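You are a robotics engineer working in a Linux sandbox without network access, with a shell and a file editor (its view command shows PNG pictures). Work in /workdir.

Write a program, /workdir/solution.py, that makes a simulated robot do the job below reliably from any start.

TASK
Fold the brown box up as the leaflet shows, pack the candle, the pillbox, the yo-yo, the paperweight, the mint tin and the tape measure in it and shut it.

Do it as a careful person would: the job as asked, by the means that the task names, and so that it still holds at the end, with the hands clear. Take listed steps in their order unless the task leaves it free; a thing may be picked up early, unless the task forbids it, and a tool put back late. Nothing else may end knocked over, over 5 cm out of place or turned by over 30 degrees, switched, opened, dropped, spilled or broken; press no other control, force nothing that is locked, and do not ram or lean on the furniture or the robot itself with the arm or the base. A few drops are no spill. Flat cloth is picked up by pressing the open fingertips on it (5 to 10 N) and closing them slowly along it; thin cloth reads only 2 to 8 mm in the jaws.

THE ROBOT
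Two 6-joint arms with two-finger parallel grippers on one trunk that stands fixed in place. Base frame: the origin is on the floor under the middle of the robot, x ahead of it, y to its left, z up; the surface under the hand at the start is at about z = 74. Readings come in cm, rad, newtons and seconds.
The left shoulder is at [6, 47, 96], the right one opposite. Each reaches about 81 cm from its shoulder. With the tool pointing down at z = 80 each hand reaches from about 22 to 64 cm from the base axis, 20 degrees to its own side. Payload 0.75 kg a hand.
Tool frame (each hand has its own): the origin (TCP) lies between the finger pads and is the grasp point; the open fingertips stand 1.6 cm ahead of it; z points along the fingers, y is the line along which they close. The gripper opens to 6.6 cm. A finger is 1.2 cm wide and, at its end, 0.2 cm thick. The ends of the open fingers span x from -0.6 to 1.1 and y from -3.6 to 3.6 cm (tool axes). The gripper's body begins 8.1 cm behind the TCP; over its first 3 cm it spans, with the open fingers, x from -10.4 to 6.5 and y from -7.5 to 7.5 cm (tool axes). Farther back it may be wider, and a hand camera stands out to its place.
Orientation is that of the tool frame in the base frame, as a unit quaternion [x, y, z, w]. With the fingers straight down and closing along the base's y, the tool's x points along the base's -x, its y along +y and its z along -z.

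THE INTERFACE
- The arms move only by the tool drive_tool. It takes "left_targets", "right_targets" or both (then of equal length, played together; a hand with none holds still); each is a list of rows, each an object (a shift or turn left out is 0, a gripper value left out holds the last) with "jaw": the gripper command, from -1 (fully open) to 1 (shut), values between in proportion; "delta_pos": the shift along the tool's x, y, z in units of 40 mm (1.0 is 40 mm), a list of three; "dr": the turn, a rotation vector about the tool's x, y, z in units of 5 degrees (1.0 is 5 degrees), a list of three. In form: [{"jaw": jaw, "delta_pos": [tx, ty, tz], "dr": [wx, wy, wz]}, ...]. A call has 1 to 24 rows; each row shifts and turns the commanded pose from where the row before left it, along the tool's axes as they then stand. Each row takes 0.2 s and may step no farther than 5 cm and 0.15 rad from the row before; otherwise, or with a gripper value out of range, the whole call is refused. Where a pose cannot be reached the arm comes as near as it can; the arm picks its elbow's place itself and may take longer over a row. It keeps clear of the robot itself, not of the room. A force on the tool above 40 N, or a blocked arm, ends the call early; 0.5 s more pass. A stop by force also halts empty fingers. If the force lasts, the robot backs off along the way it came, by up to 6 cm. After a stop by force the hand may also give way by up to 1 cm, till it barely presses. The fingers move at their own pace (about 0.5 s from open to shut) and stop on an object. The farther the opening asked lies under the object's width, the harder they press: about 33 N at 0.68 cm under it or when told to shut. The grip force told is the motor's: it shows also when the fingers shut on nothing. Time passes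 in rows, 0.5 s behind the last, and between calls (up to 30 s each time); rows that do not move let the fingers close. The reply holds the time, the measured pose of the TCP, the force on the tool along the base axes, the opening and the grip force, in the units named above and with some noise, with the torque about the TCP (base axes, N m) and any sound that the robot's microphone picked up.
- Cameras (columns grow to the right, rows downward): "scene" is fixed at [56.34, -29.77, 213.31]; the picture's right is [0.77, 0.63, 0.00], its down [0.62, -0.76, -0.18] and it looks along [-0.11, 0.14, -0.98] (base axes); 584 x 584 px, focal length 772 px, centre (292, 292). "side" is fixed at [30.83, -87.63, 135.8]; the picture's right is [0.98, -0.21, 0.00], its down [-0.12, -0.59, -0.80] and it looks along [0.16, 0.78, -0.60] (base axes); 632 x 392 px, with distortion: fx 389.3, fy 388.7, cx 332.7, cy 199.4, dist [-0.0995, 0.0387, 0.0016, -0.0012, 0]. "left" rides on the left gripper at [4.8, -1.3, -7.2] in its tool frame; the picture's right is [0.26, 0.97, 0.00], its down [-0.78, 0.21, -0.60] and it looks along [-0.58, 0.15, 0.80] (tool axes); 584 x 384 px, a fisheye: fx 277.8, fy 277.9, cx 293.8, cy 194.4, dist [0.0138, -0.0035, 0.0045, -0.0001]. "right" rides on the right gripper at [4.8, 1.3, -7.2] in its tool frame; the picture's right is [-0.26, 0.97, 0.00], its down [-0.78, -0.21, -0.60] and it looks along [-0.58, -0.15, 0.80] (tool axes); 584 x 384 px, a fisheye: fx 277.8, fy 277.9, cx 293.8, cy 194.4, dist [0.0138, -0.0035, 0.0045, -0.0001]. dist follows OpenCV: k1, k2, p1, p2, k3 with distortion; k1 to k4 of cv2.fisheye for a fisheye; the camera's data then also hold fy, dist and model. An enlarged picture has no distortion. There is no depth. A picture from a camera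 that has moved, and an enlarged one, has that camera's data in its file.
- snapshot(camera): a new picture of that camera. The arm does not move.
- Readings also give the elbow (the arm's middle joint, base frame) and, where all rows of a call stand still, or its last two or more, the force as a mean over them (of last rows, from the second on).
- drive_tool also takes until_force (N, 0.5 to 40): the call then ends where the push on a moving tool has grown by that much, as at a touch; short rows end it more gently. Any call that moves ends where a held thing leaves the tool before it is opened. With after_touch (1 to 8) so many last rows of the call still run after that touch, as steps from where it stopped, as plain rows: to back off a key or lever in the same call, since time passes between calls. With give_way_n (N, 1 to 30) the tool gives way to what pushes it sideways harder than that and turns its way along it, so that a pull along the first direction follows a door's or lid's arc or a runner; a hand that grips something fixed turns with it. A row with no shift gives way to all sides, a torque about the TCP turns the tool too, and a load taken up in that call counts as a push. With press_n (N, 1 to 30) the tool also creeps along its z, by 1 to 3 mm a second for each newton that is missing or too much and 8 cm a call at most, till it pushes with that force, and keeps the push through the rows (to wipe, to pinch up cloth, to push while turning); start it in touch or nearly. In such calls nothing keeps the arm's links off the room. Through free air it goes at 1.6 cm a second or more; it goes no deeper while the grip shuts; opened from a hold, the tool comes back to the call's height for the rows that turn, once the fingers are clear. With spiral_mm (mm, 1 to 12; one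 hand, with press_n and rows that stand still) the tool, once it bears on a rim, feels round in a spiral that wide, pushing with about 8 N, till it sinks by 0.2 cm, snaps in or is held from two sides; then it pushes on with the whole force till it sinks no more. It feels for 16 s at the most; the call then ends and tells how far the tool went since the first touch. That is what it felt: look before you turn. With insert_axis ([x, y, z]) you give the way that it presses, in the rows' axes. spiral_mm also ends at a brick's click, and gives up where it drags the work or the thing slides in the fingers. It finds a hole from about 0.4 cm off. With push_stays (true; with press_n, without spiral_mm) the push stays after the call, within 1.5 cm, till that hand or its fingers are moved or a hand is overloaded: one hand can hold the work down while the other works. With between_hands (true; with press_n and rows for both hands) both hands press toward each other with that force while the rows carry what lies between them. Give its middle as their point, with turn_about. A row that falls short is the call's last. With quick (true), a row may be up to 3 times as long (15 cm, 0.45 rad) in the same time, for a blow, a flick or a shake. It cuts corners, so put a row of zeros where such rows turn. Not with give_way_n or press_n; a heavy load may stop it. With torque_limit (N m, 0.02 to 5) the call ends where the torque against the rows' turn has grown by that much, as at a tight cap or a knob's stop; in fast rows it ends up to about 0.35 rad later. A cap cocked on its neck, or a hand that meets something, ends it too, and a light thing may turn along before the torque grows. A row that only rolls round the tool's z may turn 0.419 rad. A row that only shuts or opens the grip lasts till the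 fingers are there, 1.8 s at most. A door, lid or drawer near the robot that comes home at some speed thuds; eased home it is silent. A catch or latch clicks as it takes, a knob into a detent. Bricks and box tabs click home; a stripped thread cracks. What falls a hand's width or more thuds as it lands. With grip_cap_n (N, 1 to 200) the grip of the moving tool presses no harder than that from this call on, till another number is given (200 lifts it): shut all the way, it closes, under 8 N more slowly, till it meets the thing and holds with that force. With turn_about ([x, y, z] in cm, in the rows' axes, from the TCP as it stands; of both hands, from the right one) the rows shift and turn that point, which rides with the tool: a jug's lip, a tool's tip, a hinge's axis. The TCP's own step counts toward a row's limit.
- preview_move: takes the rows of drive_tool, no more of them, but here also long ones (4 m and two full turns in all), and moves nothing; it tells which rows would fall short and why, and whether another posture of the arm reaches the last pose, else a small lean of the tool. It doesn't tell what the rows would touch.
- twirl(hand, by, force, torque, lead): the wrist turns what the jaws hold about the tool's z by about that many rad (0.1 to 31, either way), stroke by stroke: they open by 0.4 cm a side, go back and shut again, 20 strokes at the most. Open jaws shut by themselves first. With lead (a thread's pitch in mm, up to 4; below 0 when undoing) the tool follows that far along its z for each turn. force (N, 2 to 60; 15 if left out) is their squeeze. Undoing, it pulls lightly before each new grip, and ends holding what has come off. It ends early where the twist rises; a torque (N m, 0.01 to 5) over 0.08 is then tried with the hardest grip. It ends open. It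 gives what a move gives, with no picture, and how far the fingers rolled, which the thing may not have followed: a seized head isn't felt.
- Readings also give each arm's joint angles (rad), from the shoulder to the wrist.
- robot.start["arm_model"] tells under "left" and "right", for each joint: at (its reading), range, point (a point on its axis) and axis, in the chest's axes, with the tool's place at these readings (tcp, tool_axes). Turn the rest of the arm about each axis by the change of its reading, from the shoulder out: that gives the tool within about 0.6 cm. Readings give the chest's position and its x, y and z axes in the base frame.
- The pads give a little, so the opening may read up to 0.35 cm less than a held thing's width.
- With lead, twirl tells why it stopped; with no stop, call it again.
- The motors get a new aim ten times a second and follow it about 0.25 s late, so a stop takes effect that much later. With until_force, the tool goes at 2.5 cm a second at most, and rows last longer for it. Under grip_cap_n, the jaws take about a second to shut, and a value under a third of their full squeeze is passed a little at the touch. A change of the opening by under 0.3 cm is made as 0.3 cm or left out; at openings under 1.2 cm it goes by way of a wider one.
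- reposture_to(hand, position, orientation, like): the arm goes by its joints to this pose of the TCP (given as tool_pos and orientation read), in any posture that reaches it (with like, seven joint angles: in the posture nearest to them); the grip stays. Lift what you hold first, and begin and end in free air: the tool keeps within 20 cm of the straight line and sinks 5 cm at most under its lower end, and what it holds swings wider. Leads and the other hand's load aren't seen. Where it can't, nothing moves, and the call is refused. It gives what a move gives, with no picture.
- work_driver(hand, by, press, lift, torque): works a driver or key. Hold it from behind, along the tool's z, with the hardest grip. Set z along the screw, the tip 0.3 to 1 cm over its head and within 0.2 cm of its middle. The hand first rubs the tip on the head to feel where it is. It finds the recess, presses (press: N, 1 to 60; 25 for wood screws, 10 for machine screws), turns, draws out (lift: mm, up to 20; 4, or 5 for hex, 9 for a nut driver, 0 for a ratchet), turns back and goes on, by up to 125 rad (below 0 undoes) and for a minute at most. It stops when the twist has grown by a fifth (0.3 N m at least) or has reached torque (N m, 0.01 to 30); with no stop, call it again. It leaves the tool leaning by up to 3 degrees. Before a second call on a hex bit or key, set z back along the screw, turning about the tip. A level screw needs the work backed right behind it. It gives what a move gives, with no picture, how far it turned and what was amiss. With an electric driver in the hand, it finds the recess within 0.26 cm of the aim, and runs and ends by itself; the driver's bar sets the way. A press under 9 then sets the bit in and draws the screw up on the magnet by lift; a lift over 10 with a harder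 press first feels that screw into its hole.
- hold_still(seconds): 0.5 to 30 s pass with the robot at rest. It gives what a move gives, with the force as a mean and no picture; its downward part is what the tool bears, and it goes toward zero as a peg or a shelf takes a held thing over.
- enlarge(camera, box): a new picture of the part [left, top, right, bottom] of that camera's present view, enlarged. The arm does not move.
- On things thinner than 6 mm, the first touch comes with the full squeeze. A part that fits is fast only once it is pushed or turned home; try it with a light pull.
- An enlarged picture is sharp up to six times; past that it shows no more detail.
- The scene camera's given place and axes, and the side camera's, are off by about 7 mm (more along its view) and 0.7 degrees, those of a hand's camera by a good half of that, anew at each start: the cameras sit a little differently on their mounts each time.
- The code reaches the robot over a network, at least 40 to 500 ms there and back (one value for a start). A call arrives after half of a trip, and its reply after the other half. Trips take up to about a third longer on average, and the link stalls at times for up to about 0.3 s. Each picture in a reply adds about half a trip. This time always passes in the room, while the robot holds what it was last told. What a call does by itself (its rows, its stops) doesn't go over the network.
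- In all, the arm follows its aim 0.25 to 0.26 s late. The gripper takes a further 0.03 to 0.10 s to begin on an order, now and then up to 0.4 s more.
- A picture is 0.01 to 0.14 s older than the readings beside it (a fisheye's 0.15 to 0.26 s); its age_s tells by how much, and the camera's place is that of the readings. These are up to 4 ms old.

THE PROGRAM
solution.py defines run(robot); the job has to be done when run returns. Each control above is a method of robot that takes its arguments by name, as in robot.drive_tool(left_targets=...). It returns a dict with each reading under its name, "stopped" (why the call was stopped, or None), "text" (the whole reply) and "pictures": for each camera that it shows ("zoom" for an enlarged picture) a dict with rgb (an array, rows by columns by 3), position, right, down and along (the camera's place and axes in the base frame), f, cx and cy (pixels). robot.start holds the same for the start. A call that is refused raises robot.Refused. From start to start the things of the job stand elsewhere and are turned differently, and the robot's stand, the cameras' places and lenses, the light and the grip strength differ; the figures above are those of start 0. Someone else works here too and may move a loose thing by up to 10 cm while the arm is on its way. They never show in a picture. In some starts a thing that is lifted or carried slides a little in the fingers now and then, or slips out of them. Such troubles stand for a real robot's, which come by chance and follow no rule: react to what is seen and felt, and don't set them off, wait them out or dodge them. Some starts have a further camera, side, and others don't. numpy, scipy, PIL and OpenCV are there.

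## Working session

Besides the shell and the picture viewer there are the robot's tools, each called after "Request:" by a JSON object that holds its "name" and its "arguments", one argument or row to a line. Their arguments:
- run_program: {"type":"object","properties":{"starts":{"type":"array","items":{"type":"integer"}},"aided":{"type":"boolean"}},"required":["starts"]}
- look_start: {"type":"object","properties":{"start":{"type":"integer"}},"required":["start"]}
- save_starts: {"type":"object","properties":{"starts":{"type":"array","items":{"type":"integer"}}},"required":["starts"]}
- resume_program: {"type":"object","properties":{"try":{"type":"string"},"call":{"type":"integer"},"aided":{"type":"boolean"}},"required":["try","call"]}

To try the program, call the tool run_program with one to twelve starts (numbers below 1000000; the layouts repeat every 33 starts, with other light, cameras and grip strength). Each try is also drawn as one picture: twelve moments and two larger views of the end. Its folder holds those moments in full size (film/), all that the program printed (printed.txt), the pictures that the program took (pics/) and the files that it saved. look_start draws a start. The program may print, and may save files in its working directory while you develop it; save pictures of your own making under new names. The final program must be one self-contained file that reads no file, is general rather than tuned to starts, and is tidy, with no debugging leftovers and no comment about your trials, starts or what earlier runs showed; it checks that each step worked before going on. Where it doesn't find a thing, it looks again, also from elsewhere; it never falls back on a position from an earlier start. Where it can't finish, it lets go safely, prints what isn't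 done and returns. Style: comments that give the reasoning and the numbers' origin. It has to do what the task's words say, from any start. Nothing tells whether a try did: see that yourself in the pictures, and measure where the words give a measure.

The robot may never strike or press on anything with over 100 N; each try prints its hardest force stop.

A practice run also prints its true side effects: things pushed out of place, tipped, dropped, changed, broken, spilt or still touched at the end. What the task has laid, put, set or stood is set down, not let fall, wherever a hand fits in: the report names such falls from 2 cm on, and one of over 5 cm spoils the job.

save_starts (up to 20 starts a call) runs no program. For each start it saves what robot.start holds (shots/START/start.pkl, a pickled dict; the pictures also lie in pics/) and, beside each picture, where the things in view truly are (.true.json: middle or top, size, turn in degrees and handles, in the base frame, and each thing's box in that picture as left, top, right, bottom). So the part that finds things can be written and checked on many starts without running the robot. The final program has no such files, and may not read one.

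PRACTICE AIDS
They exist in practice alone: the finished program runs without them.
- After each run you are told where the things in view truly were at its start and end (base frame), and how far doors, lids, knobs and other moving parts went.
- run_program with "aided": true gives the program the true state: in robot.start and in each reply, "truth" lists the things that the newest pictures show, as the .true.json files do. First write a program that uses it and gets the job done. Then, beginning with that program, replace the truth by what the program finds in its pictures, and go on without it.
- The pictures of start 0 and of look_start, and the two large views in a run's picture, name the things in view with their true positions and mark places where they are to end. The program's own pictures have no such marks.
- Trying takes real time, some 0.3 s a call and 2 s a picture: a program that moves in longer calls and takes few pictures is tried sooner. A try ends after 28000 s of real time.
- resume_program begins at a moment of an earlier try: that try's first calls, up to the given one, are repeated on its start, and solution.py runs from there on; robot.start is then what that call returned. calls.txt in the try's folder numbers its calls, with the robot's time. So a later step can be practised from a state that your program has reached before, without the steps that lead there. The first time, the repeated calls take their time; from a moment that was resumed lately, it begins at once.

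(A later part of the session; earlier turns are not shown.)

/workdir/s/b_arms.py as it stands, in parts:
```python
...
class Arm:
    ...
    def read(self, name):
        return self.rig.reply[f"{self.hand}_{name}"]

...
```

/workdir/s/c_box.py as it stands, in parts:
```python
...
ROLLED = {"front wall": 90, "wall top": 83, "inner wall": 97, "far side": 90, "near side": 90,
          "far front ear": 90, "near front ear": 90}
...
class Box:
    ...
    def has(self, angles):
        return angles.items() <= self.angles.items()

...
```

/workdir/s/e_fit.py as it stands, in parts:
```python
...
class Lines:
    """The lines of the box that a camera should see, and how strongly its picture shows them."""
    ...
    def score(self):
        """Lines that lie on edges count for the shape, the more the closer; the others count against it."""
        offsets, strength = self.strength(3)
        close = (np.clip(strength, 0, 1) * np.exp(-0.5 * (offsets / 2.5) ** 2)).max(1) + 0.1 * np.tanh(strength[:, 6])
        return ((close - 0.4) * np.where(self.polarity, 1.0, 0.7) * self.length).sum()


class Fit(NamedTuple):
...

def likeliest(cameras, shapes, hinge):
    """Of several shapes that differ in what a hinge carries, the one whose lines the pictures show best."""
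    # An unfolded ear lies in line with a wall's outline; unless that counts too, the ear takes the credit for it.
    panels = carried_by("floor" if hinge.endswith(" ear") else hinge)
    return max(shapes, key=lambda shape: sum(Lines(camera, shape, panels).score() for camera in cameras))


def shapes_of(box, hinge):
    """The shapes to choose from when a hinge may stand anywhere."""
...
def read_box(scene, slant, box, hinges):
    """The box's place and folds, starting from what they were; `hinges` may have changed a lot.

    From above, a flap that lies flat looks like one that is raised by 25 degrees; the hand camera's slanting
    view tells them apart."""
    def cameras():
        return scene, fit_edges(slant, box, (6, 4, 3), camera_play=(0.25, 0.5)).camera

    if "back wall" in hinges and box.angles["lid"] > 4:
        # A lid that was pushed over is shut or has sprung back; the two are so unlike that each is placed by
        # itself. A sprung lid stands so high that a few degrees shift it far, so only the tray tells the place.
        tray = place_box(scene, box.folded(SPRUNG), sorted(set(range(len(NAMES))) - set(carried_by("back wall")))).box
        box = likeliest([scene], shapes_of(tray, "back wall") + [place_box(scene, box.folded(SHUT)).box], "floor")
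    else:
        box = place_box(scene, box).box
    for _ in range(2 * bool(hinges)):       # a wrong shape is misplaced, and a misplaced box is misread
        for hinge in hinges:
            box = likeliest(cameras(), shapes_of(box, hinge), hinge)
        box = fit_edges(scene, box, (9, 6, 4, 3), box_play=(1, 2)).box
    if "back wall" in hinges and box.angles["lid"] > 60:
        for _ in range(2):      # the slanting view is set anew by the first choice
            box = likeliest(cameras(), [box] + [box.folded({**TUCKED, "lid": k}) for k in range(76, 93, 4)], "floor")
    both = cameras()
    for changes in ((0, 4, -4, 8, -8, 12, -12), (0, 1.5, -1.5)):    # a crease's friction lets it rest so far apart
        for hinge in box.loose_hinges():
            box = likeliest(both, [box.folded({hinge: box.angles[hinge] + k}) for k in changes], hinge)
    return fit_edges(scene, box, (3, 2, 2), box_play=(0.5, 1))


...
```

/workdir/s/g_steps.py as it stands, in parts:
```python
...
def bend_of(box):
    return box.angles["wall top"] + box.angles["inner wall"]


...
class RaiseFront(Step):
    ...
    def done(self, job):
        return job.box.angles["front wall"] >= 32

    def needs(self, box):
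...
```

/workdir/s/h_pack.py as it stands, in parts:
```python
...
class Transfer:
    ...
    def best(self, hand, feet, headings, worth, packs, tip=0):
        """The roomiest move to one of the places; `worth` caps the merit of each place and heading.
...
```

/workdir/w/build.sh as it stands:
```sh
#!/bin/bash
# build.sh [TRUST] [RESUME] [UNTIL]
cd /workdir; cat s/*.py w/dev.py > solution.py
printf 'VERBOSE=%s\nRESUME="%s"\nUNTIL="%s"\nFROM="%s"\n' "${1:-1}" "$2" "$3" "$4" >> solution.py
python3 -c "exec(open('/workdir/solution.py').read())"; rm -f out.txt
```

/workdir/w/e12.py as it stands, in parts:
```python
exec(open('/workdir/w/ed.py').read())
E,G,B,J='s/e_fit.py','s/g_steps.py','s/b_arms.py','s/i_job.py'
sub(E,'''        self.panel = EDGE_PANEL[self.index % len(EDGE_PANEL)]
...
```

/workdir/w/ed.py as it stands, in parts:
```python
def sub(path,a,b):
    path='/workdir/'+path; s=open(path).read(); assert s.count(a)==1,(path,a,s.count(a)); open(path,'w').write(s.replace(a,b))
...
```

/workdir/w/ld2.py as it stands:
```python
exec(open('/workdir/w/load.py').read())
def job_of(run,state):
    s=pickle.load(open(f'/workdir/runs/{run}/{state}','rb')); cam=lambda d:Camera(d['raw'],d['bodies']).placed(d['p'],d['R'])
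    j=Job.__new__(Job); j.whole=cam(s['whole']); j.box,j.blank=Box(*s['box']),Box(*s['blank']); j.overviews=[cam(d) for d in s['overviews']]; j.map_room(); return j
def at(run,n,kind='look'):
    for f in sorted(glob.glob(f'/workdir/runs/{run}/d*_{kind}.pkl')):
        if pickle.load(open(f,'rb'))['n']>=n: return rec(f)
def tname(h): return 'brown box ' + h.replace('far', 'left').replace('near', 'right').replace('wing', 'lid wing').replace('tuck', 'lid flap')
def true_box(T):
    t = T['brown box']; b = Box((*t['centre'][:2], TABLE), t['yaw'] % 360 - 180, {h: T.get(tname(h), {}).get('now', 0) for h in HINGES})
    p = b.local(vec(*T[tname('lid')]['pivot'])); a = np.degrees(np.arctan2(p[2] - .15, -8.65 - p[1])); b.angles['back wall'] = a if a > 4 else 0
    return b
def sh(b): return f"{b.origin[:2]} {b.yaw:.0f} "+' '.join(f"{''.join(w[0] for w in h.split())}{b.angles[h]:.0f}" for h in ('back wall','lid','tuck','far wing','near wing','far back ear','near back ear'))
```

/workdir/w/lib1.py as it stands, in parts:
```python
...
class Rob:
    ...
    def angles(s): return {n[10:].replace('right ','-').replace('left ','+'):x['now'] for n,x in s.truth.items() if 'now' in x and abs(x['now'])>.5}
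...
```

```bash
cd /workdir; cat w/ed.py; cat > /tmp/e1.py <<'EOF'
exec(open('w/ed.py').read())
sub('s/e_fit.py', """        return ((close - 0.4) * np.where(self.polarity, 1.0, 0.7) * self.length).sum()
""", """        # A change of shade is more easily found by chance than an outline, so it has to be clearer and counts less.
        return (np.where(self.polarity, close - 0.4, 0.7 * (close - 0.47)) * self.length).sum()
""")
sub('s/e_fit.py', '''def likeliest(cameras, shapes, hinge):
    """Of several shapes that differ in what a hinge carries, the one whose lines the pictures show best."""
''', '''def likeliest(cameras, shapes, hinge, lead=0):
    """Of several shapes that differ in what a hinge carries, the one whose lines the pictures show best.

    The last shape gets a `lead` in score, where the hands have felt it to be so."""
''')
sub('s/e_fit.py', """    return max(shapes, key=lambda shape: sum(Lines(camera, shape, panels).score() for camera in cameras))
""", """    return max(shapes, key=lambda shape: sum(Lines(camera, shape, panels).score() for camera in cameras)
               + lead * (shape is shapes[-1]))
""")
sub('s/e_fit.py', """    for _ in range(2 * bool(hinges)):       # a wrong shape is misplaced, and a misplaced box is misread
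        for hinge in hinges:
            box = likeliest(cameras(), shapes_of(box, hinge), hinge)
""", """    # A rolled wall shows few lines of its own, yet one that has sprung open outscores it by more than this.
    lead = 20 * ("front wall" in hinges and box.has(ROLLED))
    for _ in range(2 * bool(hinges)):       # a wrong shape is misplaced, and a misplaced box is misread
        for hinge in hinges:
            box = likeliest(cameras(), shapes_of(box, hinge), hinge, lead)
""")
sub('s/g_steps.py', """        return job.box.angles["front wall"] >= 32
""", """        wall = job.box.angles["front wall"]
        return wall >= 24 and wall + bend_of(job.box) / 2 >= 40     # pictures confuse the wall's rise with the bend
""")
EOF
python3 /tmp/e1.py; cat w/t27.py | head -30; cat w/mock.py | head -80
```

```text
def sub(path,a,b):
    path='/workdir/'+path; s=open(path).read(); assert s.count(a)==1,(path,a,s.count(a)); open(path,'w').write(s.replace(a,b))
def cut(path,a,b,new):
    path='/workdir/'+path; s=open(path).read(); assert s.count(a)==1,(a,s.count(a)); i=s.index(a); j=s.index(b,i) if b else len(s); open(path,'w').write(s[:i]+new+s[j:])
exec(open("/workdir/w/ld2.py").read())
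j=job_of('084_start51','state_1146.pkl')
for k in (2,3,5,7,9,13,15):
    d=rec(f'/workdir/runs/084_start51/d{k:03d}_look.pkl'); c,s=d['c'],d['s']; c.room=s.room=j.room
    t=true_box(d['truth']); t0=time.time(); f=read_box(c,s,Box(*d['before']),('back wall',))
    print(k,'true',sh(t),'| read',sh(f.box),round(f.share,2),round(time.time()-t0,1))
for r in sorted(glob.glob('/workdir/runs/083_*')):
    d=rec(sorted(glob.glob(r+'/d*_look.pkl'))[-1]); c,s=d['c'],d['s']
    j=job_of(r.split('/')[-1],os.path.basename(sorted(glob.glob(r+'/state_*.pkl'))[0])); c.room=s.room=j.room
    t=true_box(d['truth']); f=read_box(c,s,Box(*d['before']),('back wall',))
    print(r[-7:],'true',sh(t),'| read',sh(f.box),round(f.share,2))
exec(open('/workdir/w/load.py').read())
DEAD_BAND=DEAD_BAND*0; DEAD_BAND_PER_SAG=DEAD_BAND; SOFTNESS=SOFTNESS*0
class Robot:
    class Refused(Exception): pass
    def __init__(s,st):
        s.start=st; s.r=dict(st); s.t=0; s.n=0; s.worst={}; s.gaps={}; s.tag=''; s.room=None
    def drive_tool(s,quick=False,grip_cap_n=None,**k):
        (key,rows),=k.items(); h=key[:-8]; p,R=s.cmd[h]; assert 1<=len(rows)<=24
        for r in rows:
            d=vec(*r['delta_pos'])*4; w=np.radians(vec(*r['dr'])*5); m=3 if quick else 1; assert np.linalg.norm(d)<=5*m and np.linalg.norm(w)<=.15*m
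            p=p+R@d; R=R@spin(w); e=ease(h,p,R); c=s.room.clearance(outline_of(p,R)).min() if s.room else 9
            o=s.worst.get(s.tag,(9,9)); s.worst[s.tag]=(min(o[0],e),min(o[1],c))
            oh='left' if h=='right' else 'right'; g=gap_between(body_of(h,inverse(h,p,R),(1-r['jaw'])*3.3),body_of(oh,inverse(oh,*s.cmd[oh]),s.r[oh+'_width'])); s.gaps[s.tag]=min(s.gaps.get(s.tag,9),g)
        s.cmd[h]=(p,R); q=inverse(h,p,R); q=q+sag_of(h,q); p,R=forward(h,q)[:2]; s.t+=.2*len(rows)+.8; s.n+=1
        s.r.update({h+'_tool_pos':p,h+'_orientation':Rotation.from_matrix(R).as_quat(),h+'_joint angles':np.insert(q,2,0),h+'_width':max((1-r['jaw'])*3.3,5.3*(s.tag[:4]=='Fold' and r['jaw']==1 and grip_cap_n!=20)),h+'_ft_force':[0,0,35],'stopped':None,'text':'','time_s':s.t}); return s.r
    def hold_still(s,seconds): s.t+=seconds; return s.r
class Mock(Job):
    def note(s,t): pass
    def survey(s):
        t=s.T['brown box']; s.box=s.blank=Box((*t['centre'][:2],74),t['yaw']%360-180); s.overviews=[s.whole]; s.map_room(); s.rig.robot.room=s.room
    def calibrate(s,arm):
        ps=[eased(arm.hand,s.world(k),spare=1) for k in view_poses(arm.hand)]; ok=[p for p in ps if s.room.ease(arm.hand,p.p,p.R)>=0]; s.log.append(f'cal{len(ok)}'); s.rig.robot.tag='cal'
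        for p in ok: s.travel(arm,p)
    def box_has_moved(s): return False
    def find_things(s):
        if not hasattr(s,'things'): s.things={k.name:Thing(k,vec(*s.T[k.name]['centre'][:2],74.9),s.T[k.name]['yaw']+90*(k.period==60)) for k in KINDS}
        s.things={n:(t._replace(foot=cell_of(s.box,t.kind),heading=s.box.yaw+90) if n in s.step.set_in else t) for n,t in s.things.items()}
        return dict(s.things)
    def way(s,need):
        w=super().way(need); e=place_of(s.room,s.box).ease(need.hand,need.ways[w])[0]
        if e<0: s.log.append(f'[{s.rig.robot.tag} {e:.1f}]')
        return w
    def work_through(s,step,later):
        s.step=step; s.rig.robot.tag=type(step).__name__[:6]+''.join(w[0] for w in step.name.split()[-3:]); super().work_through(step,later)
    def look(s,hinges=(),earlier=None):
        s.clear_view(s.surround(1),s.right); A=s.box.angles; st=getattr(s,'step',None)
        if not hinges: return
        if isinstance(st,Fold): h=hinges[0]; A[h]=17 if A[h]<9 else 37 if A[h]<30 and st.bend_to>100 else st.wanted+6
        elif isinstance(st,Ear): A[hinges[1]]=65
        elif isinstance(st,RaiseFront): A.update({'front wall':41,'wall top':30})
        elif isinstance(st,RollFront): A.update(ROLLED); s.rig.clicks=2
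        elif isinstance(st,BackEars): A.update({h:92 for h in hinges})
        elif isinstance(st,RaiseBack): A['back wall']=30
        elif isinstance(st,Shut): A.update({'back wall':90,'lid':90})
_c=Carry.run
def cr(self,job,place):
    job.log.append(f'{job.rig.robot.tag}>({place.origin[0]:.0f},{place.origin[1]:.0f},{place.yaw:.0f})'); t=job.rig.robot.tag; job.rig.robot.tag='carry'; _c(self,job,place); job.rig.robot.tag=t
Carry.run=cr
def take(self,job,thing,move):
    a=job.arms[move.hand]; job.travel(a,move.pick.shifted(4.8*UP)); a.line(move.pick); a.line(move.raised,move.over,move.put); a.line(move.put.shifted(5*UP))
    R=move.put.R@move.pick.R.T; foot=move.put.p+R@(thing.foot-move.pick.p); old=job.things[thing.kind.name]; job.things[thing.kind.name]=Thing(old.kind,foot,old.heading+np.degrees(rotation_vector(R)[2]))
    job.log.append(f"{thing.kind.name[0]}{move.hand[0].upper()}{np.degrees(np.arccos(min(-move.pick.R[2,2],1))):.0f}"+('' if move.packs else f'({foot[0]:.0f},{foot[1]:.0f})'))
    if move.packs: self.set_in.add(thing.kind.name)
_pl=Transfer.plan
Pack.take=take; Pack.bring=lambda *a:None; Pack.tries=15
if __name__=='__main__':
  for n in map(int,sys.argv[1:]):
    st,T=start(n); r=Robot(st); j=Mock(r); j.T=T; r.cmd={a.hand:a.sent[:2] for a in j.rig.arms}; j.log=[]; t0=time.time(); j.run()
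    print(n,f't{r.t:.0f} n{r.n} cpu{time.time()-t0:.0f}',' '.join(k for k in j.log if k!='cal8' and not re.match('[cpymt][LR]',k)),'maxpitch',max([int(re.match(r'..(\d+)',k)[1]) for k in j.log if re.match(r'[cpymt][LR]\d',k)],default=-1),'| BAD',' '.join(f'{k}:{a:.1f}/{b:.1f}' for k,(a,b) in r.worst.items() if a<-.8 or b<0 and k[:4]!='Pack'),'| GAP',' '.join(f'{k}:{g:.1f}' for k,g in r.gaps.items() if g<0))
```

```bash
cd /workdir; (timeout 500 python3 w/t27.py > /tmp/t27.txt 2>&1 &) ; timeout 500 python3 w/mock.py 4 12 13; sleep 20; cat /tmp/t27.txt; cat s/d_cam.py
```

```text
4 t1283 n548 cpu10 cal>(39,-16,20) Earfei>(41,-16,-16) Earfei>(36,-20,-8) RollFriis>(39,-12,4) maxpitch 15 | BAD  | GAP RollFriis:-1.5
12 t1318 n558 cpu13 cal>(37,-21,17) Foldtns>(43,-27,-32) RaiseFtfw>(35,-20,-12) RollFriis>(35,-12,32) BackEatbe>(35,-15,16) Shutstl>(34,-13,-4) maxpitch 40 | BAD Foldtfw:-1.1/6.4 | GAP RollFriis:-1.1
13 t1251 n536 cpu12 cal>(41,-12,-1) Earbei>(37,-16,-4) RollFriis>(39,-12,4) maxpitch 0 | BAD  | GAP RollFriis:-1.5


# ------------------------------------------------------------------------------------------------- cameras

class Camera:
    """A picture with the lens and the pose of the camera that took it."""

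    def __init__(self, picture, bodies, room=None):
        self.image, self.bodies, self.room = np.asarray(picture["rgb"], np.float32), bodies, room
        smooth = blur(self.image, 0.8)
        self.features = np.dstack([warmth(smooth), lightness(smooth)])
        self.p = vec(*picture["position"])
        u, _, v = np.linalg.svd(np.c_[picture["right"], picture["down"], picture["along"]])
        self.R = u @ v
        self.focal = vec(picture["f"], picture.get("fy", picture["f"]))
        self.centre = vec(picture["cx"], picture["cy"]) - 0.5       # pixel centres lie at whole numbers
        self.fisheye = picture.get("model") == "fisheye"
        self.dist = vec(*picture.get("dist", [0] * 5))
        self.size = vec(*self.image.shape[1::-1])

    def placed(self, p, R):
        other = copy.copy(self)
        other.p, other.R = p, R
        return other

    def misses(self, points):
        """Which points lie outside the picture or behind the robot."""
        return ~self.shows(self.project(points)) | hidden_by(self.bodies, self.p, points)

    def on_table(self, pixels):
        """Which pixels look at the table; against the wooden floor beyond its edge, card does not show."""
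        rays = self.rays(pixels)
        return self.room is None or self.room.support(self.p + rays * (TABLE - self.p[2]) / rays[..., 2:]) > 0

    def widening(self, angle):
        return 1 + np.polyval(self.dist[3::-1], angle ** 2) * angle ** 2

    def project(self, points):
        v = (points - self.p) @ self.R
        if self.fisheye:
            off_axis = np.hypot(v[..., :1], v[..., 1:2]) + 1e-9
            angle = np.arctan2(off_axis, v[..., 2:])
            return v[..., :2] / off_axis * angle * self.widening(angle) * self.focal + self.centre
        return v[..., :2] / np.maximum(v[..., 2:], 1e-3) * self.focal + self.centre

    def rays(self, pixels):
        v = (pixels - self.centre) / self.focal
        if not self.fisheye:
            return unit(np.concatenate([v, np.ones_like(v[..., :1])], -1)) @ self.R.T
        angle = radius = np.linalg.norm(v, axis=-1, keepdims=True) + 1e-9
        for _ in range(4):
            angle = radius / self.widening(angle)
        return np.concatenate([v / radius * np.sin(angle), np.cos(angle)], -1) @ self.R.T

    def shows(self, pixels, border=3):
        return ((pixels > border) & (pixels < self.size - 1 - border)).all(-1)

    def frame_round(self, points, spare=12):
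        """The square part of the picture that holds these points."""
        pixels = self.project(points)
        low, high = pixels.min(0) - spare, pixels.max(0) + spare
        half = min(max((high - low).max(), self.size[0] / 6), self.size.min()) / 2
        middle = np.clip((low + high) / 2, half, self.size - half)
        return np.r_[middle - half, middle + half]


def sample(image, pixels, outside=0.0):
    """Bilinear samples at an array of pixel places of two or more dimensions."""
    return cv2.remap(image, pixels[..., 0].astype(np.float32), pixels[..., 1].astype(np.float32),
                     cv2.INTER_LINEAR, borderMode=cv2.BORDER_CONSTANT, borderValue=(outside,) * 3)


def blur(image, sigma):
    return cv2.GaussianBlur(image, (0, 0), sigma)


def disc(radius):
    return cv2.getStructuringElement(cv2.MORPH_ELLIPSE, (2 * radius + 1,) * 2)


def morph(mask, operation, radius):
    return cv2.morphologyEx(mask.astype(np.uint8), operation, disc(radius)) > 0


def warmth(image):
    """Red against blue, free of brightness: about 0.6 on card, 0 on the table and the robot, below on blue."""
    return np.log((image[..., 0] + 8) / (image[..., 2] + 8))


def lightness(image):
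    return np.log(image.mean(-1) + 8)


class Grid:
    """A level raster in the base frame; its rows run along y and its columns along x."""

    def __init__(self, low, high, cell):
        self.low, self.cell = vec(*low), cell
        self.xy = np.stack(np.meshgrid(*(np.arange(a, b, cell, float) for a, b in zip(low, high))), -1)

    def points(self, z):
        return np.concatenate([self.xy, np.full_like(self.xy[..., :1], z)], -1)

    def cells(self, points):
        return (points[..., :2] - self.low) / self.cell

    def look_up(self, values, points):
        cells = np.clip(np.round(self.cells(points)), 0, vec(*self.xy.shape[1::-1]) - 1).astype(int)
        return values[cells[..., 1], cells[..., 0]]

    def view(self, camera, z):
        """The picture as seen from straight above, true for whatever lies at height z."""
        points = self.points(z)
        pixels = camera.project(points)
        pixels_per_cell = self.cell * camera.focal[0] / np.linalg.norm(points.mean((0, 1)) - camera.p)
        return sample(blur(camera.image, max(0.4 * pixels_per_cell, 0.5)), pixels)

    def distance_to(self, mask):
        """Signed distance in cm, negative inside the mask."""
        def outside(k):
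            return cv2.distanceTransform((~k).astype(np.uint8), cv2.DIST_L2, 5)

        return np.clip((outside(mask) - outside(~mask)) * self.cell, -50, 50)
```

```bash
cd /workdir; sleep 45; cat /tmp/t27.txt; w/build.sh 1 "" "" ""
```

```text
(no output)
```

```bash
cd /workdir; sleep 60; cat /tmp/t27.txt; pgrep -f t27.py
```

```text
2 true [40.5 -9.6] 1 bw49 l33 t74 fw90 nw87 fbe93 nbe102 | read [40.23 -9.46] 1 bw51 l30 t76 fw90 nw86 fbe91 nbe101 0.86 8.1
3 true [41.2 -7.5] -2 bw49 l33 t77 fw90 nw75 fbe93 nbe102 | read [41.01 -7.29] -2 bw51 l30 t76 fw90 nw76 fbe90 nbe100 0.99 7.3
5 true [40.7 -5.9] -6 bw50 l33 t79 fw90 nw74 fbe93 nbe102 | read [40.51 -5.8 ] -6 bw42 l42 t76 fw90 nw76 fbe92 nbe104 1.0 7.7
7 true [39.8 -8.8] 0 bw49 l33 t79 fw90 nw73 fbe92 nbe102 | read [39.62 -8.73] -1 bw42 l42 t74 fw89 nw66 fbe92 nbe103 0.99 8.7
9 true [ 46.2 -14. ] -10 bw41 l31 t78 fw90 nw87 fbe92 nbe101 | read [ 46.   -13.96] -10 bw48 l24 t76 fw92 nw80 fbe92 nbe102 0.95 8.2
13 true [40.4 -9.8] 1 bw49 l33 t78 fw90 nw87 fbe93 nbe102 | read [40.2  -9.72] 0 bw42 l42 t74 fw89 nw84 fbe93 nbe104 0.85 8.6
15 true [ 44.5 -12.8] 6 bw44 l29 t63 fw90 nw87 fbe92 nbe101 | read [ 44.24 -12.69] 6 bw44 l30 t66 fw90 nw84 fbe92 nbe104 0.84 8.0
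start33 true [ 37.3 -10.1] 9 bw88 l92 t88 fw90 nw90 fbe90 nbe90 | read [ 37.01 -10.18] 9 bw90 l90 t72 fw82 nw76 fbe80 nbe80 0.92
start34 true [ 36.3 -10.3] 7 bw87 l93 t87 fw88 nw88 fbe89 nbe89 | read [36.74 -9.96] 8 bw88 l92 t88 fw90 nw90 fbe90 nbe90 0.72
start37 true [ 37.9 -10. ] 8 bw87 l91 t88 fw90 nw92 fbe89 nbe89 | read [38.15 -9.32] 9 bw87 l90 t82 fw102 nw80 fbe104 nbe92 0.98
start40 true [ 36.7 -10.2] 8 bw87 l93 t87 fw90 nw91 fbe89 nbe90 | read [ 37.14 -10.63] 8 bw88 l92 t88 fw90 nw90 fbe90 nbe90 0.97
start42 true [36.8 -9.6] 8 bw87 l92 t88 fw89 nw90 fbe89 nbe89 | read [37.04 -9.6 ] 7 bw87 l90 t78 fw80 nw76 fbe96 nbe78 0.96
start43 true [ 36.5 -10.1] 8 bw87 l92 t87 fw88 nw90 fbe89 nbe89 | read [ 36.92 -10.13] 9 bw87 l90 t90 fw86 nw94 fbe104 nbe100 0.99
start45 true [ 32.7 -11.4] 2 bw88 l92 t87 fw88 nw89 fbe89 nbe89 | read [ 31.99 -11.84] 1 bw88 l92 t88 fw90 nw90 fbe90 nbe90 0.96
start46 true [38.9 -3.7] 7 bw87 l92 t87 fw93 nw90 fbe90 nbe90 | read [39.4  -3.87] 7 bw90 l86 t66 fw104 nw94 fbe80 nbe104 0.96
start49 true [37.2 -9.3] 7 bw87 l92 t88 fw95 nw88 fbe89 nbe90 | read [36.66 -9.53] 7 bw88 l92 t88 fw90 nw90 fbe90 nbe90 0.8
start50 true [36.4 -9.9] 8 bw87 l90 t88 fw91 nw90 fbe89 nbe89 | read [ 36.99 -10.17] 8 bw88 l92 t88 fw90 nw90 fbe90 nbe90 0.97
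start51 true [40.9 -7.7] -1 bw49 l28 t76 fw90 nw78 fbe93 nbe102 | read [40.65 -7.49] -2 bw51 l24 t76 fw90 nw76 fbe90 nbe100 0.91
start52 true [40.8 -8.5] -2 bw89 l92 t88 fw88 nw91 fbe93 nbe92 | read [41.03 -8.22] -1 bw88 l92 t88 fw90 nw90 fbe90 nbe90 0.94
```

Request:
{"name": "run_program", "arguments": {
  "starts": [41,44,85,84,75,67,71,72,73,78,80,81],
  "aided": true
}}

```text
start 41: the program ran to its end; ended at 1987 s after 1079 calls; force stops 2, the hardest at 40 N; side effects: none; picture: runs/088_start41/film.png
truly, at the start (base frame, cm): brown box middle [46.0, -13.5, 74.1], turned -179.0 degrees; candle middle [34.8, 23.3, 76.2], turned -88.0 degrees; brown box inside top [46.0, -13.7, 74.3], turned -179.0 degrees; pillbox middle [35.2, 14.3, 75.8], turned -88.0 degrees; yo-yo middle [43.8, 23.7, 76.2], turned -88.0 degrees; paperweight middle [44.2, 14.7, 75.9], turned -88.0 degrees; mint tin middle [52.8, 24.1, 75.7], turned -88.0 degrees; tape measure middle [52.9, 15.1, 75.7], turned -88.0 degrees; brown box right side middle [33.6, -13.9, 74.1], turned to 0.0 degrees (shut 90.0, open 0.0); brown box right front ear middle [33.3, -2.7, 74.1], turned to -0.0 degrees (shut 90.0, open 0.0); blue kit board middle [44.0, 19.2, 74.4], turned -88.0 degrees; brown box right back ear middle [33.9, -24.7, 74.1], turned to 0.0 degrees (shut 90.0, open 0.0); brown box front wall middle [45.7, -2.6, 74.1], turned to -0.0 degrees (shut 90.0, open 0.0); brown box wall top middle [45.6, 0.0, 74.1], turned to -0.0 degrees (shut 90.0, open 0.0); brown box inner wall middle [45.6, 2.5, 74.1], turned to 0.0 degrees (shut 90.0, open 0.0); brown box back wall middle [46.3, -24.5, 74.1], turned to -0.0 degrees (shut 90.0, open 0.0)
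truly, at the end (base frame, cm): brown box middle [38.6, -11.4, 74.1], turned -175.0 degrees; candle middle [32.7, -15.0, 75.6], turned -84.0 degrees; brown box inside top [38.6, -11.5, 74.3], turned -175.0 degrees; pillbox middle [32.2, -9.1, 75.2], turned -144.0 degrees; yo-yo middle [38.2, -15.4, 75.6], turned -129.0 degrees; paperweight middle [37.2, -8.5, 75.3], turned -55.0 degrees; mint tin middle [44.8, -13.9, 75.1], turned -85.0 degrees; tape measure middle [43.2, -7.9, 75.2], turned -84.0 degrees; brown box right back ear middle [31.7, -20.4, 76.4], turned to 89.4 degrees (shut 90.0, open 0.0); brown box back wall middle [39.4, -20.1, 76.4], turned to 87.8 degrees (shut 90.0, open 0.0); brown box left back ear middle [46.9, -18.9, 76.4], turned to 90.1 degrees (shut 90.0, open 0.0); brown box lid middle [38.6, -12.0, 78.7], turned to 92.1 degrees (shut 90.0, open 0.0); brown box right lid wing middle [29.2, -12.6, 77.0], turned to 97.6 degrees (shut 90.0, open 0.0); brown box right side middle [28.4, -12.3, 76.4], turned to 89.5 degrees (shut 90.0, open 0.0); blue kit board middle [44.0, 19.2, 74.4], turned -88.0 degrees; brown box left lid wing middle [48.2, -10.8, 76.9], turned to 91.4 degrees (shut 90.0, open 0.0)
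truly, parts that move: brown box right side turns from 90 (shut) to 0 (open) degrees: 0 at the start, 0 to 146.3 on the way, 89.5 at the end; brown box right front ear turns from 90 (shut) to 0 (open) degrees: -0 at the start, -27.9 to 131.1 on the way, 89.6 at the end; brown box right back ear turns from 90 (shut) to 0 (open) degrees: 0 at the start, -27.9 to 172 on the way, 89.4 at the end; brown box front wall turns from 90 (shut) to 0 (open) degrees: -0 at the start, -0.1 to 90.6 on the way, 89.4 at the end; brown box wall top turns from 90 (shut) to 0 (open) degrees: -0 at the start, -0 to 98.5 on the way, 80.6 at the end; brown box inner wall turns from 90 (shut) to 0 (open) degrees: 0 at the start, -0.9 to 109.2 on the way, 98.3 at the end; brown box back wall turns from 90 (shut) to 0 (open) degrees: -0 at the start, -0.3 to 90.7 on the way, 87.8 at the end; brown box right lid wing turns from 90 (shut) to 0 (open) degrees: 0 at the start, 0 to 172 on the way, 97.6 at the end

start 44: the program ran to its end; ended at 1811 s after 1106 calls; force stops 1, the hardest at 40 N; side effects: none; picture: runs/088_start44/film.png
truly, at the start (base frame, cm): brown box middle [42.8, -26.4, 74.1], turned 151.0 degrees; candle middle [35.1, 15.2, 76.2], turned -88.0 degrees; brown box inside top [42.7, -26.6, 74.3], turned 151.0 degrees; pillbox middle [35.4, 6.2, 75.8], turned -88.0 degrees; yo-yo middle [44.0, 15.5, 76.2], turned -88.0 degrees; paperweight middle [44.4, 6.5, 75.9], turned -88.0 degrees; mint tin middle [53.0, 15.8, 75.7], turned -88.0 degrees; tape measure middle [53.1, 6.8, 75.7], turned -88.0 degrees; blue kit board middle [44.2, 11.0, 74.4], turned -88.0 degrees; brown box right side middle [31.9, -20.4, 74.1], turned to 0.0 degrees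 (shut 90.0, open 0.0); brown box right front ear middle [37.3, -10.6, 74.1], turned to -0.0 degrees (shut 90.0, open 0.0); brown box front wall middle [48.0, -16.8, 74.1], turned to -0.0 degrees (shut 90.0, open 0.0); brown box right back ear middle [26.7, -29.9, 74.1], turned to 0.0 degrees (shut 90.0, open 0.0); brown box wall top middle [49.3, -14.6, 74.1], turned to -0.0 degrees (shut 90.0, open 0.0); brown box inner wall middle [50.5, -12.4, 74.1], turned to 0.0 degrees (shut 90.0, open 0.0); brown box back wall middle [37.5, -36.0, 74.1], turned to -0.0 degrees (shut 90.0, open 0.0)
truly, at the end (base frame, cm): brown box middle [37.6, -11.5, 74.1], turned -177.0 degrees; candle middle [31.7, -15.1, 75.6], turned -144.0 degrees; brown box inside top [37.6, -11.7, 74.3], turned -177.0 degrees; pillbox middle [30.9, -9.0, 75.2], turned -97.0 degrees; yo-yo middle [37.6, -15.4, 75.6], turned -53.0 degrees; paperweight middle [36.2, -9.3, 75.3], turned -114.0 degrees; mint tin middle [43.7, -14.3, 75.1], turned -85.0 degrees; tape measure middle [43.0, -8.1, 75.2], turned -99.0 degrees; brown box right back ear middle [30.5, -20.3, 76.4], turned to 89.4 degrees (shut 90.0, open 0.0); brown box back wall middle [38.1, -20.3, 76.4], turned to 86.9 degrees (shut 90.0, open 0.0); brown box left back ear middle [45.7, -19.4, 76.4], turned to 89.3 degrees (shut 90.0, open 0.0); brown box lid middle [37.6, -12.3, 79.2], turned to 89.4 degrees (shut 90.0, open 0.0); brown box right lid wing middle [28.1, -12.4, 77.5], turned to 97.1 degrees (shut 90.0, open 0.0); brown box right side middle [27.5, -12.1, 76.4], turned to 90.4 degrees (shut 90.0, open 0.0); blue kit board middle [44.2, 11.2, 74.4], turned -88.0 degrees; brown box left lid wing middle [47.1, -11.3, 77.5],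 turned to 95.7 degrees (shut 90.0, open 0.0)
truly, parts that move: brown box right side turns from 90 (shut) to 0 (open) degrees: 0 at the start, 0 to 145.3 on the way, 90.4 at the end; brown box right front ear turns from 90 (shut) to 0 (open) degrees: -0 at the start, -25.5 to 132.8 on the way, 89.6 at the end; brown box front wall turns from 90 (shut) to 0 (open) degrees: -0 at the start, -0.1 to 90.6 on the way, 89.4 at the end; brown box right back ear turns from 90 (shut) to 0 (open) degrees: 0 at the start, -25.4 to 172 on the way, 89.4 at the end; brown box wall top turns from 90 (shut) to 0 (open) degrees: -0 at the start, -0 to 97.7 on the way, 83.3 at the end; brown box inner wall turns from 90 (shut) to 0 (open) degrees: 0 at the start, -0.4 to 108.5 on the way, 95.7 at the end; brown box back wall turns from 90 (shut) to 0 (open) degrees: -0 at the start, -0.9 to 90.7 on the way, 86.9 at the end; brown box left lid wing turns from 90 (shut) to 0 (open) degrees: 0 at the start, 0 to 172 on the way, 95.7 at the end

start 85: the program ran to its end; ended at 1636 s after 940 calls; force stops 0; side effects: none; picture: runs/088_start85/film.png
truly, at the start (base frame, cm): brown box middle [43.5, -23.3, 74.1], turned -172.0 degrees; candle middle [46.6, 24.4, 76.2], turned 172.0 degrees; brown box inside top [43.6, -23.5, 74.3], turned -172.0 degrees; pillbox middle [37.6, 25.6, 75.8], turned 172.0 degrees; yo-yo middle [45.4, 15.5, 76.2], turned 172.0 degrees; paperweight middle [36.4, 16.7, 75.9], turned 172.0 degrees; mint tin middle [44.2, 6.6, 75.7], turned 172.0 degrees; tape measure middle [35.3, 8.0, 75.7], turned 172.0 degrees; brown box front wall middle [42.0, -12.5, 74.1], turned to -0.0 degrees (shut 90.0, open 0.0); brown box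 wall top middle [41.6, -10.0, 74.1], turned to -0.0 degrees (shut 90.0, open 0.0); brown box right front ear middle [29.7, -14.0, 74.1], turned to -0.0 degrees (shut 90.0, open 0.0); brown box inner wall middle [41.3, -7.5, 74.1], turned to 0.0 degrees (shut 90.0, open 0.0); brown box right side middle [31.3, -25.1, 74.1], turned to 0.0 degrees (shut 90.0, open 0.0); brown box left front ear middle [54.2, -10.5, 74.1], turned to -0.0 degrees (shut 90.0, open 0.0); brown box left side middle [55.8, -21.6, 74.1], turned to 0.0 degrees (shut 90.0, open 0.0); brown box back wall middle [45.1, -34.2, 74.1], turned to -0.0 degrees (shut 90.0, open 0.0)
truly, at the end (base frame, cm): brown box middle [40.5, -9.3, 74.1], turned -177.0 degrees; candle middle [34.7, -13.3, 75.6], turned 161.0 degrees; brown box inside top [40.5, -9.5, 74.3], turned -177.0 degrees; pillbox middle [34.1, -6.6, 75.2], turned 161.0 degrees; yo-yo middle [40.3, -13.3, 75.6], turned 161.0 degrees; paperweight middle [39.4, -6.6, 75.3], turned -176.0 degrees; mint tin middle [46.8, -12.5, 75.1], turned 91.0 degrees; tape measure middle [45.8, -6.2, 75.2], turned 132.0 degrees; brown box right back ear middle [33.4, -18.1, 76.4], turned to 89.4 degrees (shut 90.0, open 0.0); brown box back wall middle [41.0, -18.1, 76.4], turned to 87.1 degrees (shut 90.0, open 0.0); blue kit board middle [40.9, 16.0, 74.4], turned 172.0 degrees; brown box left back ear middle [48.6, -17.2, 76.4], turned to 89.4 degrees (shut 90.0, open 0.0); brown box lid middle [40.6, -10.0, 78.8], turned to 91.8 degrees (shut 90.0, open 0.0); brown box right lid wing middle [31.0, -10.3, 77.1], turned to 92.8 degrees (shut 90.0, open 0.0); brown box right side middle [30.4, -9.9, 76.4], turned to 89.0 degrees (shut 90.0, open 0.0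); brown box right front ear middle [32.7, -1.4, 76.4], turned to 89.6 degrees (shut 90.0, open 0.0)
truly, parts that move: brown box front wall turns from 90 (shut) to 0 (open) degrees: -0 at the start, -0.1 to 90.7 on the way, 89.4 at the end; brown box wall top turns from 90 (shut) to 0 (open) degrees: -0 at the start, -0 to 98 on the way, 80.6 at the end; brown box right front ear turns from 90 (shut) to 0 (open) degrees: -0 at the start, -34.1 to 127.7 on the way, 89.6 at the end; brown box inner wall turns from 90 (shut) to 0 (open) degrees: 0 at the start, -0.4 to 109.2 on the way, 98.4 at the end; brown box right side turns from 90 (shut) to 0 (open) degrees: 0 at the start, 0 to 148 on the way, 89 at the end; brown box left front ear turns from 90 (shut) to 0 (open) degrees: -0 at the start, -27.4 to 122 on the way, 89.6 at the end; brown box left side turns from 90 (shut) to 0 (open) degrees: 0 at the start, 0 to 145.8 on the way, 89 at the end; brown box back wall turns from 90 (shut) to 0 (open) degrees: -0 at the start, -0.5 to 90.7 on the way, 87.1 at the end

start 84: the program ran to its end; ended at 1865 s after 1111 calls; force stops 1, the hardest at 40 N; side effects: none; picture: runs/088_start84/film.png
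truly, at the start (base frame, cm): brown box middle [47.3, -24.5, 74.1], turned -165.0 degrees; candle middle [39.4, 13.2, 76.2], turned -88.0 degrees; brown box inside top [47.3, -24.7, 74.3], turned -165.0 degrees; pillbox middle [39.7, 4.2, 75.8], turned -88.0 degrees; yo-yo middle [48.4, 13.5, 76.2], turned -88.0 degrees; paperweight middle [48.7, 4.5, 75.9], turned -88.0 degrees; mint tin middle [57.4, 13.8, 75.7], turned -88.0 degrees; tape measure middle [57.5, 4.8, 75.7], turned -88.0 degrees; brown box right front ear middle [32.4, -17.1, 74.1], turned to -0.0 degrees (shut 90.0, open 0.0); brown box right side middle [35.3, -27.8, 74.1], turned to 0.0 degrees (shut 90.0, open 0.0); brown box front wall middle [44.4, -14.0, 74.1], turned to -0.0 degrees (shut 90.0, open 0.0); brown box wall top middle [43.7, -11.5, 74.1], turned to -0.0 degrees (shut 90.0, open 0.0); brown box inner wall middle [43.0, -9.1, 74.1], turned to 0.0 degrees (shut 90.0, open 0.0); blue kit board middle [48.6, 9.0, 74.4], turned -88.0 degrees; brown box right back ear middle [38.2, -38.3, 74.1], turned to 0.0 degrees (shut 90.0, open 0.0); brown box back wall middle [50.2, -35.1, 74.1], turned to -0.0 degrees (shut 90.0, open 0.0)
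truly, at the end (base frame, cm): brown box middle [40.2, -10.8, 74.1], turned -176.0 degrees; candle middle [34.3, -14.4, 75.6], turned -131.0 degrees; brown box inside top [40.3, -11.0, 74.3], turned -176.0 degrees; pillbox middle [33.9, -7.8, 75.2], turned -100.0 degrees; yo-yo middle [40.3, -14.7, 75.6], turned -113.0 degrees; paperweight middle [39.6, -8.6, 75.3], turned -117.0 degrees; mint tin middle [46.0, -13.9, 75.1], turned -88.0 degrees; tape measure middle [45.4, -7.9, 75.2], turned -55.0 degrees; brown box right back ear middle [33.1, -19.6, 76.4], turned to 90.4 degrees (shut 90.0, open 0.0); brown box back wall middle [40.8, -19.5, 76.4], turned to 88.1 degrees (shut 90.0, open 0.0); brown box left back ear middle [48.4, -18.6, 76.4], turned to 90.6 degrees (shut 90.0, open 0.0); brown box lid middle [40.3, -11.4, 78.7], turned to 91.7 degrees (shut 90.0, open 0.0); brown box right lid wing middle [30.6, -11.7, 76.9], turned to 91.9 degrees (shut 90.0, open 0.0); brown box right side middle [30.1, -11.4, 76.4], turned to 89.0 degrees (shut 90.0, open 0.0); brown box left lid wing middle [49.8, -10.5, 77.0], turned to 95.8 degrees (shut 90.0, open 0.0); blue kit board middle [48.6, 9.0, 74.4], turned -88.0 degrees
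truly, parts that move: brown box right front ear turns from 90 (shut) to 0 (open) degrees: -0 at the start, -35.6 to 133.8 on the way, 89.6 at the end; brown box right side turns from 90 (shut) to 0 (open) degrees: 0 at the start, 0 to 148.4 on the way, 89 at the end; brown box front wall turns from 90 (shut) to 0 (open) degrees: -0 at the start, -0.1 to 95.2 on the way, 89.4 at the end; brown box wall top turns from 90 (shut) to 0 (open) degrees: -0 at the start, -0.1 to 98.4 on the way, 80.8 at the end; brown box inner wall turns from 90 (shut) to 0 (open) degrees: 0 at the start, -0.2 to 109.8 on the way, 98.2 at the end; brown box right back ear turns from 90 (shut) to 0 (open) degrees: 0 at the start, -35.6 to 172 on the way, 90.4 at the end; brown box back wall turns from 90 (shut) to 0 (open) degrees: -0 at the start, -1.1 to 90.7 on the way, 88.1 at the end; brown box right lid wing turns from 90 (shut) to 0 (open) degrees: 0 at the start, 0 to 164.8 on the way, 91.9 at the end

start 75: the program ran to its end; ended at 2163 s after 1240 calls; force stops 1, the hardest at 40 N; side effects: none; picture: runs/088_start75/film.png
truly, at the start (base frame, cm): brown box middle [41.6, -8.2, 74.1], turned 150.0 degrees; candle middle [41.6, 26.7, 76.2], turned -88.0 degrees; brown box inside top [41.5, -8.3, 74.3], turned 150.0 degrees; pillbox middle [42.0, 17.7, 75.8], turned -88.0 degrees; yo-yo middle [50.6, 27.0, 76.2], turned -88.0 degrees; paperweight middle [51.0, 18.0, 75.9], turned -88.0 degrees; mint tin middle [59.6, 27.3, 75.7], turned -88.0 degrees; tape measure middle [59.7, 18.3, 75.7], turned -88.0 degrees; blue kit board middle [50.8, 22.5, 74.4], turned -88.0 degrees; brown box right side middle [30.9, -1.9, 74.1], turned to 0.0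 degrees (shut 90.0, open 0.0); brown box right back ear middle [25.4, -11.3, 74.1], turned to 0.0 degrees (shut 90.0, open 0.0); brown box back wall middle [36.0, -17.6, 74.1], turned to -0.0 degrees (shut 90.0, open 0.0); brown box right front ear middle [36.6, 7.7, 74.1], turned to -0.0 degrees (shut 90.0, open 0.0); brown box right lid wing middle [20.8, -21.0, 74.1], turned to 0.0 degrees (shut 90.0, open 0.0); towel basket middle [63.5, 54.0, 77.5], turned -90.0 degrees; dishtowel middle [66.2, 52.7, 76.5], its own corners [[66.6, 65.6, 74.5], [59.3, 51.8, 74.7], [72.2, 41.1, 74.5], [72.6, 54.0, 76.1]], 22% lying open
truly, at the end (base frame, cm): brown box middle [38.7, -11.2, 74.1], turned -172.0 degrees; brown box inside top [38.7, -11.4, 74.3], turned -172.0 degrees; pillbox middle [31.7, -9.0, 75.2], turned -36.0 degrees; yo-yo middle [38.5, -15.2, 75.6], turned -37.0 degrees; paperweight middle [37.9, -8.5, 75.3], turned -171.0 degrees; mint tin middle [45.1, -14.0, 75.1], turned 96.0 degrees; tape measure middle [43.8, -7.8, 75.2], turned -66.0 degrees; brown box right back ear middle [32.2, -20.5, 76.4], turned to 89.4 degrees (shut 90.0, open 0.0); brown box back wall middle [39.8, -19.9, 76.4], turned to 87.1 degrees (shut 90.0, open 0.0); brown box lid middle [38.8, -11.9, 78.9], turned to 91.1 degrees (shut 90.0, open 0.0); brown box left back ear middle [47.3, -18.5, 76.4], turned to 89.3 degrees (shut 90.0, open 0.0); brown box right lid wing middle [29.2, -12.8, 77.2], turned to 93.7 degrees (shut 90.0, open 0.0); brown box right side middle [28.6, -12.5, 76.4], turned to 90.2 degrees (shut 90.0, open 0.0); blue kit board middle [50.8, 22.5, 74.4], turned -88.0 degrees; brown box left lid wing middle [48.1, -10.3, 77.2], turned to 96.4 degrees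 (shut 90.0, open 0.0); brown box left side middle [48.7, -9.9, 76.4], turned to 89.2 degrees (shut 90.0, open 0.0)
truly, parts that move: brown box right side turns from 90 (shut) to 0 (open) degrees: 0 at the start, 0 to 140.9 on the way, 90.2 at the end; brown box right back ear turns from 90 (shut) to 0 (open) degrees: 0 at the start, -13.4 to 172 on the way, 89.4 at the end; brown box back wall turns from 90 (shut) to 0 (open) degrees: -0 at the start, -1.6 to 90.7 on the way, 87.1 at the end; brown box right front ear turns from 90 (shut) to 0 (open) degrees: -0 at the start, -13.4 to 128.6 on the way, 89.6 at the end; brown box right lid wing turns from 90 (shut) to 0 (open) degrees: 0 at the start, 0 to 164.3 on the way, 93.7 at the end; brown box left lid wing turns from 90 (shut) to 0 (open) degrees: 0 at the start, 0 to 172 on the way, 96.4 at the end; brown box lid turns from 90 (shut) to 0 (open) degrees: -0 at the start, -1 to 92.5 on the way, 91.1 at the end; brown box left back ear turns from 90 (shut) to 0 (open) degrees: 0 at the start, -20.2 to 172 on the way, 89.3 at the end

start 67: the program ran to its end; ended at 1903 s after 1168 calls; force stops 1, the hardest at 40 N; side effects: none; picture: runs/088_start67/film.png
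truly, at the start (base frame, cm): brown box middle [44.0, -12.8, 74.1], turned 177.0 degrees; candle middle [52.3, 16.7, 76.2], turned 95.0 degrees; brown box inside top [43.9, -13.0, 74.3], turned 177.0 degrees; pillbox middle [51.5, 25.7, 75.8], turned 95.0 degrees; yo-yo middle [43.3, 15.9, 76.2], turned 95.0 degrees; paperweight middle [42.5, 24.9, 75.9], turned 95.0 degrees; mint tin middle [34.3, 15.1, 75.7], turned 95.0 degrees; tape measure middle [33.8, 24.1, 75.7], turned 95.0 degrees; brown box right side middle [31.6, -12.1, 74.1], turned to 0.0 degrees (shut 90.0, open 0.0); brown box right front ear middle [32.2, -0.9, 74.1], turned to -0.0 degrees (shut 90.0, open 0.0); brown box front wall middle [44.6, -1.9, 74.1], turned to -0.0 degrees (shut 90.0, open 0.0); brown box right back ear middle [31.0, -22.9, 74.1], turned to 0.0 degrees (shut 90.0, open 0.0); brown box wall top middle [44.7, 0.7, 74.1], turned to -0.0 degrees (shut 90.0, open 0.0); brown box inner wall middle [44.9, 3.2, 74.1], turned to 0.0 degrees (shut 90.0, open 0.0); brown box back wall middle [43.3, -23.7, 74.1], turned to -0.0 degrees (shut 90.0, open 0.0); blue kit board middle [42.9, 20.4, 74.4], turned 95.0 degrees
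truly, at the end (base frame, cm): brown box middle [37.8, -10.6, 74.1], turned -171.0 degrees; brown box inside top [37.9, -10.7, 74.3], turned -171.0 degrees; pillbox middle [30.4, -8.8, 75.2], turned 89.0 degrees; yo-yo middle [37.9, -14.8, 75.6], turned 90.0 degrees; paperweight middle [36.6, -7.8, 75.3], turned 69.0 degrees; mint tin middle [44.0, -12.9, 75.1], turned 99.0 degrees; tape measure middle [43.1, -6.9, 75.2], turned 92.0 degrees; brown box right back ear middle [31.6, -20.0, 76.4], turned to 89.4 degrees (shut 90.0, open 0.0); brown box back wall middle [39.2, -19.2, 76.4], turned to 87.1 degrees (shut 90.0, open 0.0); blue kit board middle [42.9, 20.4, 74.4], turned 95.0 degrees; brown box lid middle [37.9, -11.3, 78.8], turned to 91.9 degrees (shut 90.0, open 0.0); brown box right lid wing middle [28.4, -12.4, 77.1], turned to 92.6 degrees (shut 90.0, open 0.0); brown box left back ear middle [46.6, -17.7, 76.4], turned to 89.3 degrees (shut 90.0, open 0.0); brown box right side middle [27.8, -12.1, 76.4], turned to 90.9 degrees (shut 90.0, open 0.0); brown box left lid wing middle [47.4, -9.5, 77.1], turned to 92.9 degrees (shut 90.0, open 0.0); brown box wall top middle [36.6, -2.3, 78.7], turned to 80.6 degrees (shut 90.0, open 0.0)
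truly, parts that move: brown box right side turns from 90 (shut) to 0 (open) degrees: 0 at the start, 0 to 144.1 on the way, 90.9 at the end; brown box right front ear turns from 90 (shut) to 0 (open) degrees: -0 at the start, -21.5 to 127.5 on the way, 89.6 at the end; brown box front wall turns from 90 (shut) to 0 (open) degrees: -0 at the start, -0.1 to 91.6 on the way, 89.4 at the end; brown box right back ear turns from 90 (shut) to 0 (open) degrees: 0 at the start, -21.4 to 172 on the way, 89.4 at the end; brown box wall top turns from 90 (shut) to 0 (open) degrees: -0 at the start, -0 to 97.9 on the way, 80.6 at the end; brown box inner wall turns from 90 (shut) to 0 (open) degrees: 0 at the start, -1.3 to 105.8 on the way, 98.4 at the end; brown box back wall turns from 90 (shut) to 0 (open) degrees: -0 at the start, -1.2 to 90.7 on the way, 87.1 at the end; brown box lid flap turns from 90 (shut) to 0 (open) degrees: 0 at the start, 0 to 136.1 on the way, 87.5 at the end

start 71: the program ran to its end; ended at 1793 s after 1098 calls; force stops 2, the hardest at 40 N; side effects: none; picture: runs/088_start71/film.png
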